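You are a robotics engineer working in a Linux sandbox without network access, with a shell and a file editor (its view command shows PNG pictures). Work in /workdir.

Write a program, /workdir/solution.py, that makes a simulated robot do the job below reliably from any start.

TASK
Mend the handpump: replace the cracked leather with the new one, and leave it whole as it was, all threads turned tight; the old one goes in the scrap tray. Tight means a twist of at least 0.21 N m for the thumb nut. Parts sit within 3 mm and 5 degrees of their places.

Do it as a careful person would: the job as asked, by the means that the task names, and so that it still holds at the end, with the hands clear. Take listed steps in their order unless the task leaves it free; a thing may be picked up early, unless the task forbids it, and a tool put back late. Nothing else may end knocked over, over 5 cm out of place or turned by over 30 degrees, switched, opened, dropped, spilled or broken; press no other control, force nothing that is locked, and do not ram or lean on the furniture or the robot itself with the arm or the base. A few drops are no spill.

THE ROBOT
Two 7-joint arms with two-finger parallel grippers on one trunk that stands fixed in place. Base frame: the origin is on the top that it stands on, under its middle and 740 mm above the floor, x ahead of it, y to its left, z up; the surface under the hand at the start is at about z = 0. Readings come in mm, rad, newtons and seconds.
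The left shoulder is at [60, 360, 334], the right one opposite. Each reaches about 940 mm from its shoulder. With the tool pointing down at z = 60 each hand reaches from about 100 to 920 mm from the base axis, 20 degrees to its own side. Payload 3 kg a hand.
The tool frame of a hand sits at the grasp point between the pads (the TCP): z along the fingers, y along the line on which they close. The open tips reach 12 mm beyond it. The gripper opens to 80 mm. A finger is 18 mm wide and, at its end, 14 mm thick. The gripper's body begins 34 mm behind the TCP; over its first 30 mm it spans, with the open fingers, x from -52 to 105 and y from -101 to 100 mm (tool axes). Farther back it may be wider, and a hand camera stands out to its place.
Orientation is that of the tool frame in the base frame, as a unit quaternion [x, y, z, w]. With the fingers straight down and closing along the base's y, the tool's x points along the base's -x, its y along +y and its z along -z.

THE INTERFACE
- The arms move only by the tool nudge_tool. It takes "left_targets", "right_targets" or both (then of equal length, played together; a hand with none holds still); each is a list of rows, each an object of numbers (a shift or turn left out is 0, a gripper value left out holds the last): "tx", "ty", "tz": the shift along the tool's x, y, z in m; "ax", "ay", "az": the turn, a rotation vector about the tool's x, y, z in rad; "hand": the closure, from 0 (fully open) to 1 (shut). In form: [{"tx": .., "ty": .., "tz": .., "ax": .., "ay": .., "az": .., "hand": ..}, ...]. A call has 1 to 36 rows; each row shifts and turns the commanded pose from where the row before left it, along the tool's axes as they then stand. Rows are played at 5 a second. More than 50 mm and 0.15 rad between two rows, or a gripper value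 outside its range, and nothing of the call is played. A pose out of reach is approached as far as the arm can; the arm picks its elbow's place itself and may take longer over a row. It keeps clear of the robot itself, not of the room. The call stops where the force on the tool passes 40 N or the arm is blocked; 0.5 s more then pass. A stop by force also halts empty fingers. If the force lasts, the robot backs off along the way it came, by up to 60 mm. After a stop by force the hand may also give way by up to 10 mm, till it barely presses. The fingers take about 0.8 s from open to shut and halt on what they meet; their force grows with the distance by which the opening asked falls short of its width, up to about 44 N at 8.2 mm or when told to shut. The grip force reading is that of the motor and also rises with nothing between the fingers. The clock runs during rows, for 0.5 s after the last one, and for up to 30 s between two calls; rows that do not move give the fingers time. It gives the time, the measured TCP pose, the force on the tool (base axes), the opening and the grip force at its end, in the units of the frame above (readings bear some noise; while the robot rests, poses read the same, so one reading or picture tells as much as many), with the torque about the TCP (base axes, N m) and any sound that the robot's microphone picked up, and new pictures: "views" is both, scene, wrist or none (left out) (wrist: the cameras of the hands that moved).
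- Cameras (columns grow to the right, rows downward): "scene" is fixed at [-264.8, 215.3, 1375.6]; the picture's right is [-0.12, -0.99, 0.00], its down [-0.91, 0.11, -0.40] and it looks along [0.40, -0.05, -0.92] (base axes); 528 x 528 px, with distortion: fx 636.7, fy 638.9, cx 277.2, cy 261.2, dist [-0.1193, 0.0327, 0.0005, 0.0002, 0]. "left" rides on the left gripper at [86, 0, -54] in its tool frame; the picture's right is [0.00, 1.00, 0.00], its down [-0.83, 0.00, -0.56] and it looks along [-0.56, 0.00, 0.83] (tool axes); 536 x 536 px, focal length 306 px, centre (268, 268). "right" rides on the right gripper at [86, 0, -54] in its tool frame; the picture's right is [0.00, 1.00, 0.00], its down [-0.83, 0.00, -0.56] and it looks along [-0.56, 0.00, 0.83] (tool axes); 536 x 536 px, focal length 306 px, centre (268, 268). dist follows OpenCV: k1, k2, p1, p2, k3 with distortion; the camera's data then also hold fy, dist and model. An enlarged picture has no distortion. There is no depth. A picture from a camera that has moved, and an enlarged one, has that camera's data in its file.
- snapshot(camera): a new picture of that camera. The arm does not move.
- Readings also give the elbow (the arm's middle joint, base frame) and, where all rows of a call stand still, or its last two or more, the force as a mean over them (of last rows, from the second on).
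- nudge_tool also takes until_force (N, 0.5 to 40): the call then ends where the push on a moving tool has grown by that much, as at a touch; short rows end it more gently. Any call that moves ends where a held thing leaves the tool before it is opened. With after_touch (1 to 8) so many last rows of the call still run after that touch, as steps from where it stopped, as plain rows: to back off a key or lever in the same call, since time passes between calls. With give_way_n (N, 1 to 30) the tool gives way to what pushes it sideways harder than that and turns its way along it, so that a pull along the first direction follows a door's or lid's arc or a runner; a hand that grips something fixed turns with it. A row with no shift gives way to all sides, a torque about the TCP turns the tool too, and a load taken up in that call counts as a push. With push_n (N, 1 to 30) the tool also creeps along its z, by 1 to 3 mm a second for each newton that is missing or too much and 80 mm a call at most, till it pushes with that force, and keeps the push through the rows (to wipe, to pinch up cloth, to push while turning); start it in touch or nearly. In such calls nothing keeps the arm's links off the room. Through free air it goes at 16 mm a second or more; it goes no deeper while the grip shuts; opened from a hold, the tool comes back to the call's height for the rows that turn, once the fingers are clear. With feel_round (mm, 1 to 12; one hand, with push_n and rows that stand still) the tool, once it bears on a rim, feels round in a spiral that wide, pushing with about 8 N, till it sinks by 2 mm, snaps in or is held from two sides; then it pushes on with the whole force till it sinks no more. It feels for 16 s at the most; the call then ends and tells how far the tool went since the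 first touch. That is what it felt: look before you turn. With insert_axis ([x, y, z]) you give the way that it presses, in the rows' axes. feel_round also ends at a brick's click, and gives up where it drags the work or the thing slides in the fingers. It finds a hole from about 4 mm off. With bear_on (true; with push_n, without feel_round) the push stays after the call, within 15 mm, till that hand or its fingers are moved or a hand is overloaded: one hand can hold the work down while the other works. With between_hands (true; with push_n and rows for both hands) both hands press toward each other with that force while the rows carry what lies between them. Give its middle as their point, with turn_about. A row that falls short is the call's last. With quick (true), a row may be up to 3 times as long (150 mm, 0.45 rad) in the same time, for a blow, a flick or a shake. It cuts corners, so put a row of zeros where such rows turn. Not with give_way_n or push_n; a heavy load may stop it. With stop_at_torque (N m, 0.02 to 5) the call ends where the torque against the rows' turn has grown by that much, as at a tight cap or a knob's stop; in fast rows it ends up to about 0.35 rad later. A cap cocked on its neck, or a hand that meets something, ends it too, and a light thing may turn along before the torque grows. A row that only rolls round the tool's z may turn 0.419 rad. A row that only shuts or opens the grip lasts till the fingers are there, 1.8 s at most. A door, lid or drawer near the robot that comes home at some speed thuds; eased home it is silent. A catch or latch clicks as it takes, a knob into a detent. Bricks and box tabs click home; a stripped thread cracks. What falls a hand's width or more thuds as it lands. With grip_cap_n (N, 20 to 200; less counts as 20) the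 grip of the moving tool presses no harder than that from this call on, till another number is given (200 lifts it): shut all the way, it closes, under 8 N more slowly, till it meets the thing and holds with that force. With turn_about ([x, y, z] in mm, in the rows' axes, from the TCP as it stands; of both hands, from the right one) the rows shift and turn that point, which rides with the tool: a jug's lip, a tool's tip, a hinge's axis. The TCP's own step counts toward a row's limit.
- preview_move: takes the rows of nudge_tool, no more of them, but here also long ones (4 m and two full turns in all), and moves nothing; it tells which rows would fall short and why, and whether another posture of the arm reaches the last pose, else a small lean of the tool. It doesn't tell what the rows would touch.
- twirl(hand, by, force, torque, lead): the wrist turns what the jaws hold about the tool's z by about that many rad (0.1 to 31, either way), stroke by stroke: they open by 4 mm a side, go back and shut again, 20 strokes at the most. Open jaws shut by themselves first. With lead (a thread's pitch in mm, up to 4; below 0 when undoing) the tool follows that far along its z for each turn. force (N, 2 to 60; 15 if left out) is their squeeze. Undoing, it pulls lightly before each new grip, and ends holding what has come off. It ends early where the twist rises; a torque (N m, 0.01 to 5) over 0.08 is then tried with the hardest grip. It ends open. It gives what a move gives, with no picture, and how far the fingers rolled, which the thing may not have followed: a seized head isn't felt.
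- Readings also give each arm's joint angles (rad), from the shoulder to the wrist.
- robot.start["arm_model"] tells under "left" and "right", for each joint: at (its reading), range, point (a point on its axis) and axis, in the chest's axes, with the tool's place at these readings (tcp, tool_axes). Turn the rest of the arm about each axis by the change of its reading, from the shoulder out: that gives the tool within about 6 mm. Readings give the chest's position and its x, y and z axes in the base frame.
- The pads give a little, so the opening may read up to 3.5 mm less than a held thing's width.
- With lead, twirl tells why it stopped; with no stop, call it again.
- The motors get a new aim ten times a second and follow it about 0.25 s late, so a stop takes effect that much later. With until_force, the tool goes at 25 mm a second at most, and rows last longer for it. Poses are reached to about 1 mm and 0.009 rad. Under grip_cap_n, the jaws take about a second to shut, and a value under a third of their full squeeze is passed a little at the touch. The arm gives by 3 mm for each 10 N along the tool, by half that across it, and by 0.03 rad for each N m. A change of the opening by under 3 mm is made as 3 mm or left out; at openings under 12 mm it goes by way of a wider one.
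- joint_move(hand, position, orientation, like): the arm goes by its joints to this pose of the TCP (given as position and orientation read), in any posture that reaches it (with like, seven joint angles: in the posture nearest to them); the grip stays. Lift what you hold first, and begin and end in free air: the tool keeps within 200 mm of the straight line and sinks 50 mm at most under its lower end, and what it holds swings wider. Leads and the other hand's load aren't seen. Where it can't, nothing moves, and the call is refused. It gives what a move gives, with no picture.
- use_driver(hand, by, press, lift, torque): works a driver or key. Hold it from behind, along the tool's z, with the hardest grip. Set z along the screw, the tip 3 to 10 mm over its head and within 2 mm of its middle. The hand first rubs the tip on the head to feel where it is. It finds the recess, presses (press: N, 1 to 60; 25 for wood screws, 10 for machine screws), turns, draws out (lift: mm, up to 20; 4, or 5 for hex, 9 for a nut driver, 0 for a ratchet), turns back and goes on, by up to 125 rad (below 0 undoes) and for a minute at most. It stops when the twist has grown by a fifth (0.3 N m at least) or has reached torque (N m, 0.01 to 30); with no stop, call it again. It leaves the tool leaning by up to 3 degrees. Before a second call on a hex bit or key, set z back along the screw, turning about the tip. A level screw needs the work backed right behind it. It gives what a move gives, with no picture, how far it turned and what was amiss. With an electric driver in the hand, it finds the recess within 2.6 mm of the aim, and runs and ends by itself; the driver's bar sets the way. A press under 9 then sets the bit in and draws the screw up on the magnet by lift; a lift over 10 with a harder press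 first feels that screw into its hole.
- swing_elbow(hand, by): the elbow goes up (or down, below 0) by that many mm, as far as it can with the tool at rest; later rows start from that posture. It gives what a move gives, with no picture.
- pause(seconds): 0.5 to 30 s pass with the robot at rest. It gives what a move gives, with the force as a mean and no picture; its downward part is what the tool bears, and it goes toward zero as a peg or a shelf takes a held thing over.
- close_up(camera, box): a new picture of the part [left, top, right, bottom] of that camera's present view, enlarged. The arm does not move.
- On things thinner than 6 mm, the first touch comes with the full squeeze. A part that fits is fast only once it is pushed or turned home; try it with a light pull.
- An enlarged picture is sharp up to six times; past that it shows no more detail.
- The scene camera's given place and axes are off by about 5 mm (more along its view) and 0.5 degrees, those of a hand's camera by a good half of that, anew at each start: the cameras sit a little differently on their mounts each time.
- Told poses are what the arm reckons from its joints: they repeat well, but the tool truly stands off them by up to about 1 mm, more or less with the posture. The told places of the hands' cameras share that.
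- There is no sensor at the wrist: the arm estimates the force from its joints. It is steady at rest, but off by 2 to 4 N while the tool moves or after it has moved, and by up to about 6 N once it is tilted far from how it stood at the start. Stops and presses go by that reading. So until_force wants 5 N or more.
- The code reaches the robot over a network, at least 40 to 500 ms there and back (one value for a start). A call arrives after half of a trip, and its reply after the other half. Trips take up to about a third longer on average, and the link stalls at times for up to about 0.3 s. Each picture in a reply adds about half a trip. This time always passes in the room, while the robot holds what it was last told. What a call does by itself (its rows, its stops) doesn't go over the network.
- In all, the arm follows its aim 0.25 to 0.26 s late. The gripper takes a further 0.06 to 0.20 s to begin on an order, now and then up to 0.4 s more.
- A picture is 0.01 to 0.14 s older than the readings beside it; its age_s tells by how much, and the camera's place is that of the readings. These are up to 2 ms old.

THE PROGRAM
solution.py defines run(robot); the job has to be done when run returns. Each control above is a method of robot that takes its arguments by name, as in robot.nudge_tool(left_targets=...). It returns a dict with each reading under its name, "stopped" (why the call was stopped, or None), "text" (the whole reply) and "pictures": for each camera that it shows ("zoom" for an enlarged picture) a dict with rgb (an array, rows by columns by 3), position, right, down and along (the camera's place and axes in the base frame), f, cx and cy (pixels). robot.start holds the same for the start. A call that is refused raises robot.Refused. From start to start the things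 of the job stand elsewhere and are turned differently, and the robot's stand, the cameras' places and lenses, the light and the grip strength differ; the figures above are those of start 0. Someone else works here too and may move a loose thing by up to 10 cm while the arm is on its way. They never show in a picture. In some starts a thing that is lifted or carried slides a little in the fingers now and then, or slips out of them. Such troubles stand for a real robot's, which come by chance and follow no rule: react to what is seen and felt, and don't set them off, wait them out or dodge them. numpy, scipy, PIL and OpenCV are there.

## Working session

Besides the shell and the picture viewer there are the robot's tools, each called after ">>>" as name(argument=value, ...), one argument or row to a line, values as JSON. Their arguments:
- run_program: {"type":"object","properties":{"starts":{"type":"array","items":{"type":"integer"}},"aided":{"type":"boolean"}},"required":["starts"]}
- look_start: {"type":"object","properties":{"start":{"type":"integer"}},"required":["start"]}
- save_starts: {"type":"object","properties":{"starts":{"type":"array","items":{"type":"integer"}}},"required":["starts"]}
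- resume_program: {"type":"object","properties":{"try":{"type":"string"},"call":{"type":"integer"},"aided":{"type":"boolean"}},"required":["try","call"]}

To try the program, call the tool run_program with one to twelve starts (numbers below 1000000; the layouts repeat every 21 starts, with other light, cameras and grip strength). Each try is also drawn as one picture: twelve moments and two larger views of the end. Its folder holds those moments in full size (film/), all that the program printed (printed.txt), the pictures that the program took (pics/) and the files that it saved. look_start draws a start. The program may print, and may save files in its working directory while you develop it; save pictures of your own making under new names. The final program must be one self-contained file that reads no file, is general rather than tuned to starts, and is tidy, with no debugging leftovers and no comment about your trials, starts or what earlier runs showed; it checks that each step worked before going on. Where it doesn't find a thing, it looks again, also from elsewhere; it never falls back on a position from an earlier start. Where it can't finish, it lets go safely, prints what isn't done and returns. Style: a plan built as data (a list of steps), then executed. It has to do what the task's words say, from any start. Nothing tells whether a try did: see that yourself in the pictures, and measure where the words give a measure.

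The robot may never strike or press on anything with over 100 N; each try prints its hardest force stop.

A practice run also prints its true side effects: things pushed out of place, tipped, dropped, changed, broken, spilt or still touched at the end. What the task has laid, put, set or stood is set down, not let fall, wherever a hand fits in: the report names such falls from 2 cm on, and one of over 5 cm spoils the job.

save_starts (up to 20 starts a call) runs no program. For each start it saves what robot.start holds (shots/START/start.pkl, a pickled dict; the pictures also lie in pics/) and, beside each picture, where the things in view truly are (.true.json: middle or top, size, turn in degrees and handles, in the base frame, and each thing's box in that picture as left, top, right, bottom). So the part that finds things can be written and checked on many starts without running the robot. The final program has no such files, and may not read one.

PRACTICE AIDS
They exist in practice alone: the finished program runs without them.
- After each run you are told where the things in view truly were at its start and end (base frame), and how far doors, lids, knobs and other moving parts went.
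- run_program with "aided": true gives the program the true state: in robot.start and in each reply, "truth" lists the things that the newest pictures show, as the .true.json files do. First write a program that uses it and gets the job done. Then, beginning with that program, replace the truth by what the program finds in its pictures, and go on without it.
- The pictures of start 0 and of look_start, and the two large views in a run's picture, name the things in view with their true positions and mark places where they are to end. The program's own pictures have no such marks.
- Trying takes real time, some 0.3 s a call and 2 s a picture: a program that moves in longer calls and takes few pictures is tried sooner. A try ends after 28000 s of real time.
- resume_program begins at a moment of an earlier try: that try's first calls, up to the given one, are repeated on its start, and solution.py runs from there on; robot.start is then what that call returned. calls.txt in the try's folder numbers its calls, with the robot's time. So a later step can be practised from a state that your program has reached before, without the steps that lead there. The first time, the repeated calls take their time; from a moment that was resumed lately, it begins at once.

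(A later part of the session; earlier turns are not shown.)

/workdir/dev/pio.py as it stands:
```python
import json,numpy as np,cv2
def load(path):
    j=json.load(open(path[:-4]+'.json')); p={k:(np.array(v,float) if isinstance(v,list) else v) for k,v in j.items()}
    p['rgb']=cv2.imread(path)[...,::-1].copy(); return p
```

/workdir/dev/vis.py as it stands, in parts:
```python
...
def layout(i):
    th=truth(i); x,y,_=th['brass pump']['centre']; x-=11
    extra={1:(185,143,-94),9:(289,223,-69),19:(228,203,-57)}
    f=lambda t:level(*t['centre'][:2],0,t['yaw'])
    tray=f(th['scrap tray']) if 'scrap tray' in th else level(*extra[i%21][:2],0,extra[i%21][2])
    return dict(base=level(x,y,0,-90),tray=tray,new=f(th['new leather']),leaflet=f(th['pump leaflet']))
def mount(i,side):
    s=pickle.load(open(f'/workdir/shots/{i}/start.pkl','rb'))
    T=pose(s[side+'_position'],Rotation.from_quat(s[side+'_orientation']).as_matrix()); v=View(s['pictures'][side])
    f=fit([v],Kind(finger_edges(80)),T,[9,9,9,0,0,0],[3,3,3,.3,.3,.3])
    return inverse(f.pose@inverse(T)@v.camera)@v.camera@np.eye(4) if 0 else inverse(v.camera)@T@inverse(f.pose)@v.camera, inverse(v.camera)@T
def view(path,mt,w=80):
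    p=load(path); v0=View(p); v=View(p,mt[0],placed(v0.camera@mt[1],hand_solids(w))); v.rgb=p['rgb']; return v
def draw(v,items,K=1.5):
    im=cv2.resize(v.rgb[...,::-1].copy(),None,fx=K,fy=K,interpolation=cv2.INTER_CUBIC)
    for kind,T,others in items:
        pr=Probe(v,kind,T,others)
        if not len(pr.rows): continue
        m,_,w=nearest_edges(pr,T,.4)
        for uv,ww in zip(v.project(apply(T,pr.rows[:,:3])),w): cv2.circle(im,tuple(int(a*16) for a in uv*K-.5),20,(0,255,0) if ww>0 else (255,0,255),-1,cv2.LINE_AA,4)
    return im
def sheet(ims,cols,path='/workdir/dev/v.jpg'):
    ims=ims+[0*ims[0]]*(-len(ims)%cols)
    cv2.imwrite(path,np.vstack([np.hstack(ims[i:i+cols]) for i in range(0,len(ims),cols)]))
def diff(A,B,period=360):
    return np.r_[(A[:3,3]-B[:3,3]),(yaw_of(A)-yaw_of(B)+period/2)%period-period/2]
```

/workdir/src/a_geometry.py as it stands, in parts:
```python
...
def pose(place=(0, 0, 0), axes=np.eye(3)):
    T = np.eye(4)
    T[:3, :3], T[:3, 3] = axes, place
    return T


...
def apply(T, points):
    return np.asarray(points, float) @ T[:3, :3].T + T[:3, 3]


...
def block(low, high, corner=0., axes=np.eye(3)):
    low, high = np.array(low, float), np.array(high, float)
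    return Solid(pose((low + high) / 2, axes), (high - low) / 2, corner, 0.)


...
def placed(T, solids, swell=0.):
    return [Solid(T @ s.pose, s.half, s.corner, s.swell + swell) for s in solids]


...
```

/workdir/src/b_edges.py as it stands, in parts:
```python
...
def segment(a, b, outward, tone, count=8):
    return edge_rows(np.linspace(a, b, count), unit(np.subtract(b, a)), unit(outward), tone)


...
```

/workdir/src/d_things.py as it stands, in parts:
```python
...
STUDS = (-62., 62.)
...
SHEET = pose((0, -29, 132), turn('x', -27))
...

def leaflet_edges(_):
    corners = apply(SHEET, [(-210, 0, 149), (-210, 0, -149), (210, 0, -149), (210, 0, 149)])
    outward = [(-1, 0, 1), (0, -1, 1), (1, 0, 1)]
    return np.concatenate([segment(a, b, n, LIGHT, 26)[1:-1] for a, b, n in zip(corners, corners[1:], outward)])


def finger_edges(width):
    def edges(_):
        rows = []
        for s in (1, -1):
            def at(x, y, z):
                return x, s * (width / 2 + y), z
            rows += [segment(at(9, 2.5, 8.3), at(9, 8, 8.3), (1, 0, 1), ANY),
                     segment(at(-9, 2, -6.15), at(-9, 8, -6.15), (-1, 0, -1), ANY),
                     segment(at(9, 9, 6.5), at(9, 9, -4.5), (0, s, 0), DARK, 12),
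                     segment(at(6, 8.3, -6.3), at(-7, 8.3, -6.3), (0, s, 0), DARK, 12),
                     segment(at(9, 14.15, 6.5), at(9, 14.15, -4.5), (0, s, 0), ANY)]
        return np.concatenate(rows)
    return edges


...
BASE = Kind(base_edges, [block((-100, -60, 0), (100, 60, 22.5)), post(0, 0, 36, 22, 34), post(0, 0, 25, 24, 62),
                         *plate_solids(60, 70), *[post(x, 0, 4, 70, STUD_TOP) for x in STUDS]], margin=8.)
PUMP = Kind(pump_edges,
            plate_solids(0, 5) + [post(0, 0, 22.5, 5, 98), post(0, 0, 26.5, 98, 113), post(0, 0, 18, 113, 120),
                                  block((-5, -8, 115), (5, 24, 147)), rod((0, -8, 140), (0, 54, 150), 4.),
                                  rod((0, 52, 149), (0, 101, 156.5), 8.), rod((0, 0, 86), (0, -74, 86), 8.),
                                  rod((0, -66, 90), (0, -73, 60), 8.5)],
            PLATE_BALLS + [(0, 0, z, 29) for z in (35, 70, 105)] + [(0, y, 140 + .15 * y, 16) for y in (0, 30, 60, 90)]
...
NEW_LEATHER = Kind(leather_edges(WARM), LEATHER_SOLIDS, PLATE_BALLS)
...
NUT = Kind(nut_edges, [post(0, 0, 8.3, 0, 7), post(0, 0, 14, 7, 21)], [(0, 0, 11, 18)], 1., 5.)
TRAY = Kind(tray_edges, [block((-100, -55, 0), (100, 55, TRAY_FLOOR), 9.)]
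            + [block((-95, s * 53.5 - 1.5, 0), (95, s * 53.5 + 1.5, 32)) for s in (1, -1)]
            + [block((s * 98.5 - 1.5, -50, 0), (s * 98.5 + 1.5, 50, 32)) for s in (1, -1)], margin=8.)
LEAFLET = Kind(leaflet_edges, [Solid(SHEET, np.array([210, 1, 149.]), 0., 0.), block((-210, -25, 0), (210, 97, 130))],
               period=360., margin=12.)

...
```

View /workdir/dev/v.jpg

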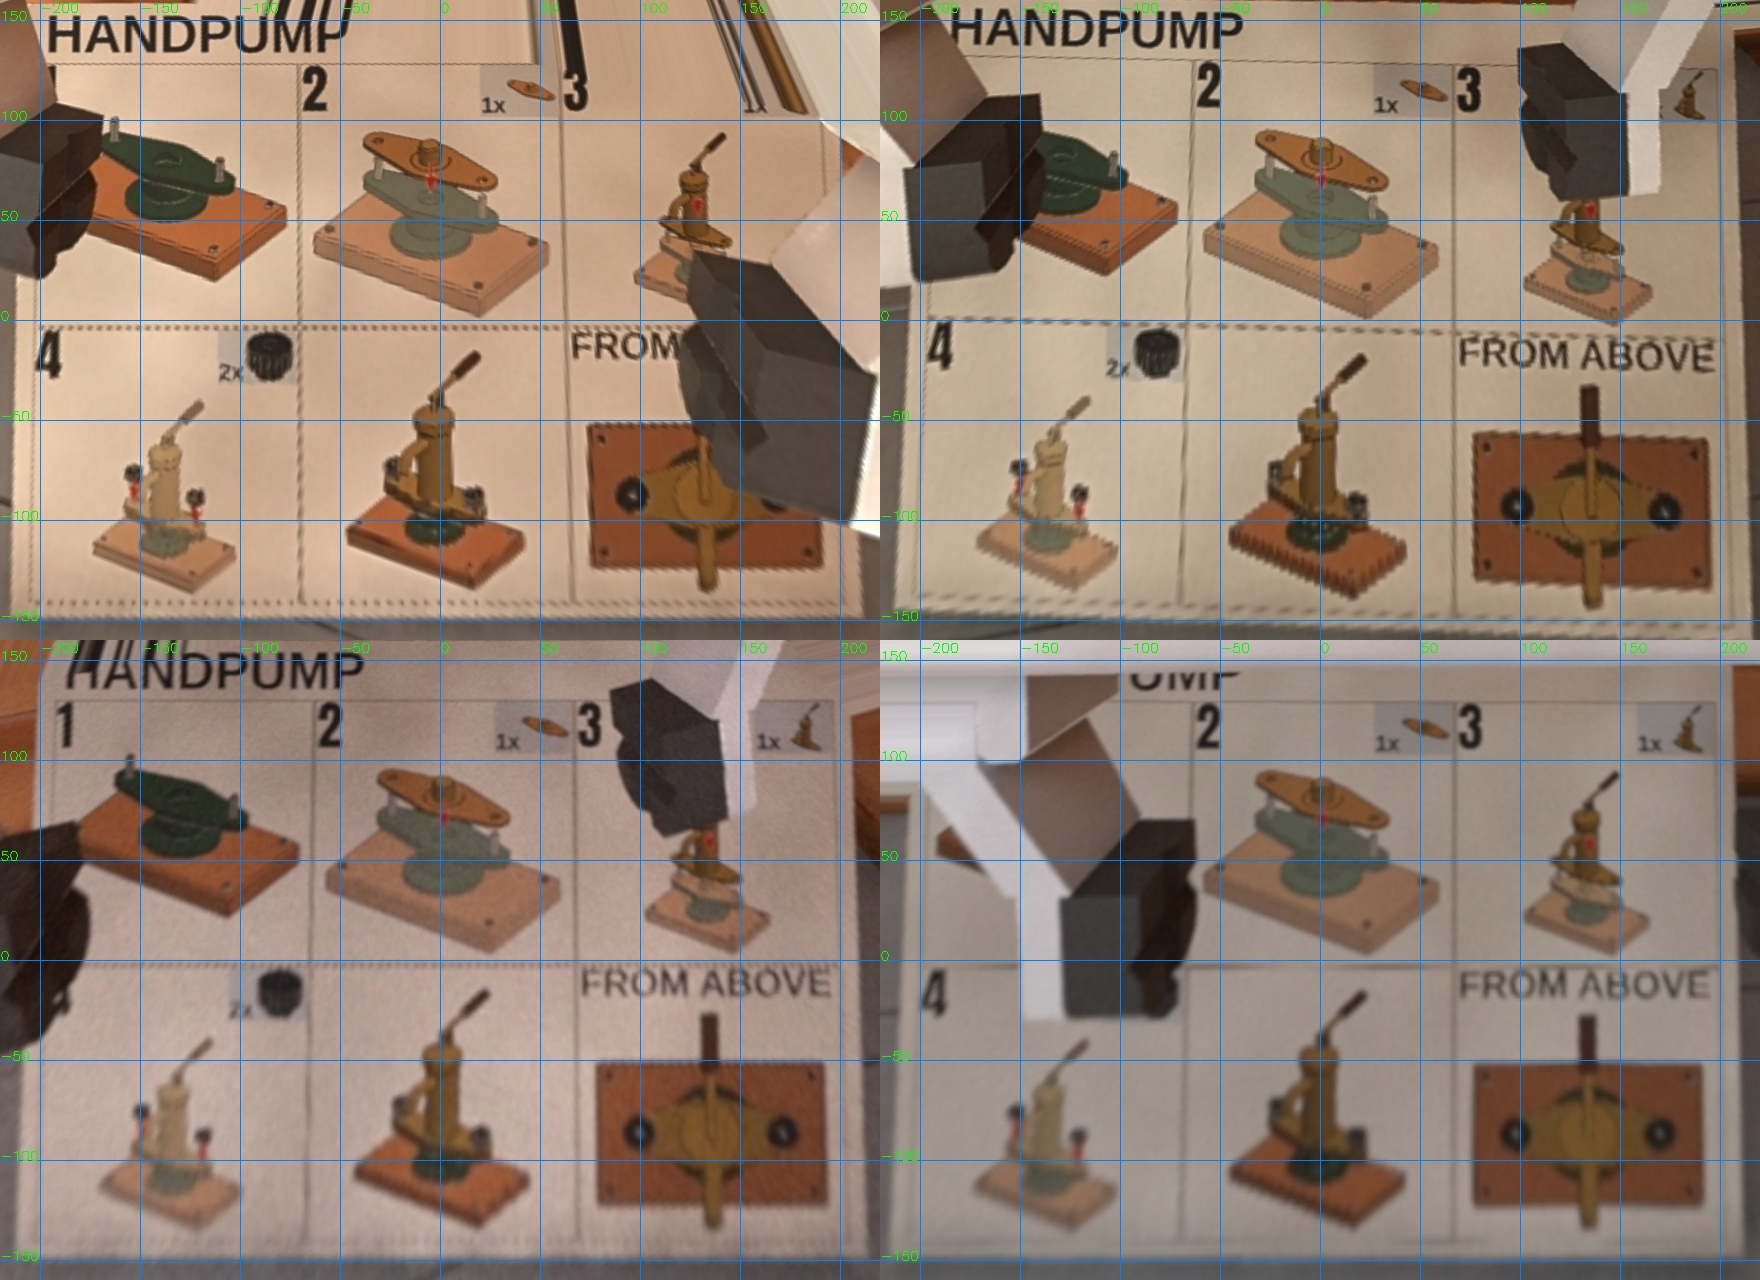

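```bash
cd /workdir; python3 - <<'E'
s=open('src/d_things.py').read()
a=s.index('def leaflet_edges'); b=s.index('def finger_edges')
s=s[:a]+'''def leaflet_edges(_):
    """Three sides of the sheet, and the outlines of three boards that are printed on it."""
    lines = [(LIGHT, (-210, 149), (-210, -149), (210, -149), (210, 149)),
             (DARK, (77, -52), (77, -124), (192, -124), (192, -52), (77, -52)),
             (DARK, (-192, 53), (-106, 22), (-71, 50)), (DARK, (-44, -114), (18, -135), (43, -113))]
    rows = []
    for tone, *corners in lines:
        corners = apply(SHEET, [(x, 0, z) for x, z in corners])
        for a, b in zip(corners, corners[1:]):
            rows.append(segment(a, b, np.cross(SHEET[:3, 1], b - a), tone, int(np.linalg.norm(b - a) / 12) + 3)[1:-1])
    return np.concatenate(rows)


'''+s[b:]
s=s.replace("[Solid(SHEET, np.array([210, 1, 149.]), 0., 0.), block((-210, -25, 0), (210, 97, 130))]","[*placed(SHEET, [block((-210, 1, -149), (210, 4, 149))]), block((-210, -25, 0), (210, 97, 130))]")
s=s.replace("period=360., margin=12.)","period=360., margin=9.)")
open('src/d_things.py','w').write(s)
E
python3 dev/t1.py | sed 's/.*leaf/leaf/'
cat > dev/t3.py <<'E'
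exec(open('/workdir/dev/vis.py').read())
Ly=layout(4); P='dev/keep/009_start4/pics/'; mr=mount(4,'right'); ml=mount(4,'left')
B=Ly['base']; PT=B@pose((0,0,74)); NT=[B@pose((x,0,79)) for x in STUDS]
sb,sp,sn=placed(B,BASE.solids),placed(PT,PUMP.solids),sum([placed(T,NUT.solids) for T in NT],[])
ims=[]
def go(f,m,items):
    v=view(P+f+'.png',m); out=[]
    for nm,kind,T,oth in items:
        r=fit([v],kind,T,[4,4,0,0,0,0 if kind is NUT else 2],[5,5,.01,.01,.01,.01 if kind is NUT else 3],oth); out.append((kind,r.pose,oth)); print(f,nm,diff(r.pose,T)[[0,1,3]],'%.2f %d'%(r.share,r.count))
    ims.append(draw(v,out,1.2))
allp=[('base',BASE,B,sp+sn),('pump',PUMP,PT,sb+sn),('nut0',NUT,NT[0],sb+sp),('nut1',NUT,NT[1],sb+sp)]
go('006_zoom',mr,allp); go('008_zoom',mr,allp); go('011_zoom',mr,[('new',NEW_LEATHER,Ly['new'],[])]); go('016_zoom',ml,[('tray',TRAY,Ly['tray'],[])]); go('017_left',ml,allp); go('014_right',mr,allp)
sheet(ims,3)
E
python3 dev/t3.py
```

```text
leaf [ 0.  1. -0.] #0 0.82 112|0.44 85|0.27 11|0.14 29
leaf [2. 1. 0.] #0 0.83 139|0.36 57|0.49 80|0.33 70
leaf [ 4. -1.  1.] #0 0.75 98|0.37 62|0.40 63|0.26 31
leaf [3. 0. 0.] #0 0.76 116|0.27 51|0.12 26|0.27 38
leaf [-1.  0.  1.] #0 0.69 128|0.29 48|0.20 44|0.31 69
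leaf [ 1.  3. -0.] #0 0.87 117|0.22 31|0.24 24|0.45 15
leaf [ 0.  1. -0.] #0 0.88 103|0.17 4|0.14 3|0.29 12
leaf [ 3.  1. -0.] #0 0.81 156|0.42 69|0.44 101|0.33 17
leaf [ 1. -1.  1.] #0 0.83 143|0.34 67|0.39 63|0.43 80
leaf [ 0. -1.  0.] #0 0.84 108|0.32 57|0.55 48|0.29 6
leaf [1. 1. 1.] #0 0.79 117|0.36 74|0.41 73|0.37 80
leaf [3. 2. 0.] #0 0.80 111|0.20 6|0.14 3|0.13 2
006_zoom base [-0.03 -0.55  0.01] 0.84 71
006_zoom pump [ 0.01 -0.69  0.18] 0.72 66
006_zoom nut0 [-0.43 -0.6   0.  ] 0.69 25
006_zoom nut1 [-0.29 -0.68 -0.  ] 0.69 25
008_zoom base [-0.37 -0.23 -0.04] 0.94 77
008_zoom pump [-0.8   1.75 -0.22] 0.75 68
008_zoom nut0 [0. 0. 0.] 0.00 0
008_zoom nut1 [ 1.09 -3.53  0.  ] 0.61 22
011_zoom new [ 0.32 -0.32 -0.34] 0.91 90
016_zoom tray [2.01 1.6  0.07] 0.87 54
017_left base [ 0.34 -0.08  0.24] 0.63 44
017_left pump [-1.72  0.83 -0.34] 0.55 56
017_left nut0 [-1.87  1.06 -0.  ] 0.76 29
017_left nut1 [-0.96  3.16 -0.  ] 0.79 19
014_right base [ 0.14  3.7  -0.19] 0.82 67
014_right pump [-0.78  6.41 -0.5 ] 0.66 78
014_right nut0 [0. 0. 0.] 0.00 0
014_right nut1 [-0.19  2.25  0.  ] 0.75 27
```

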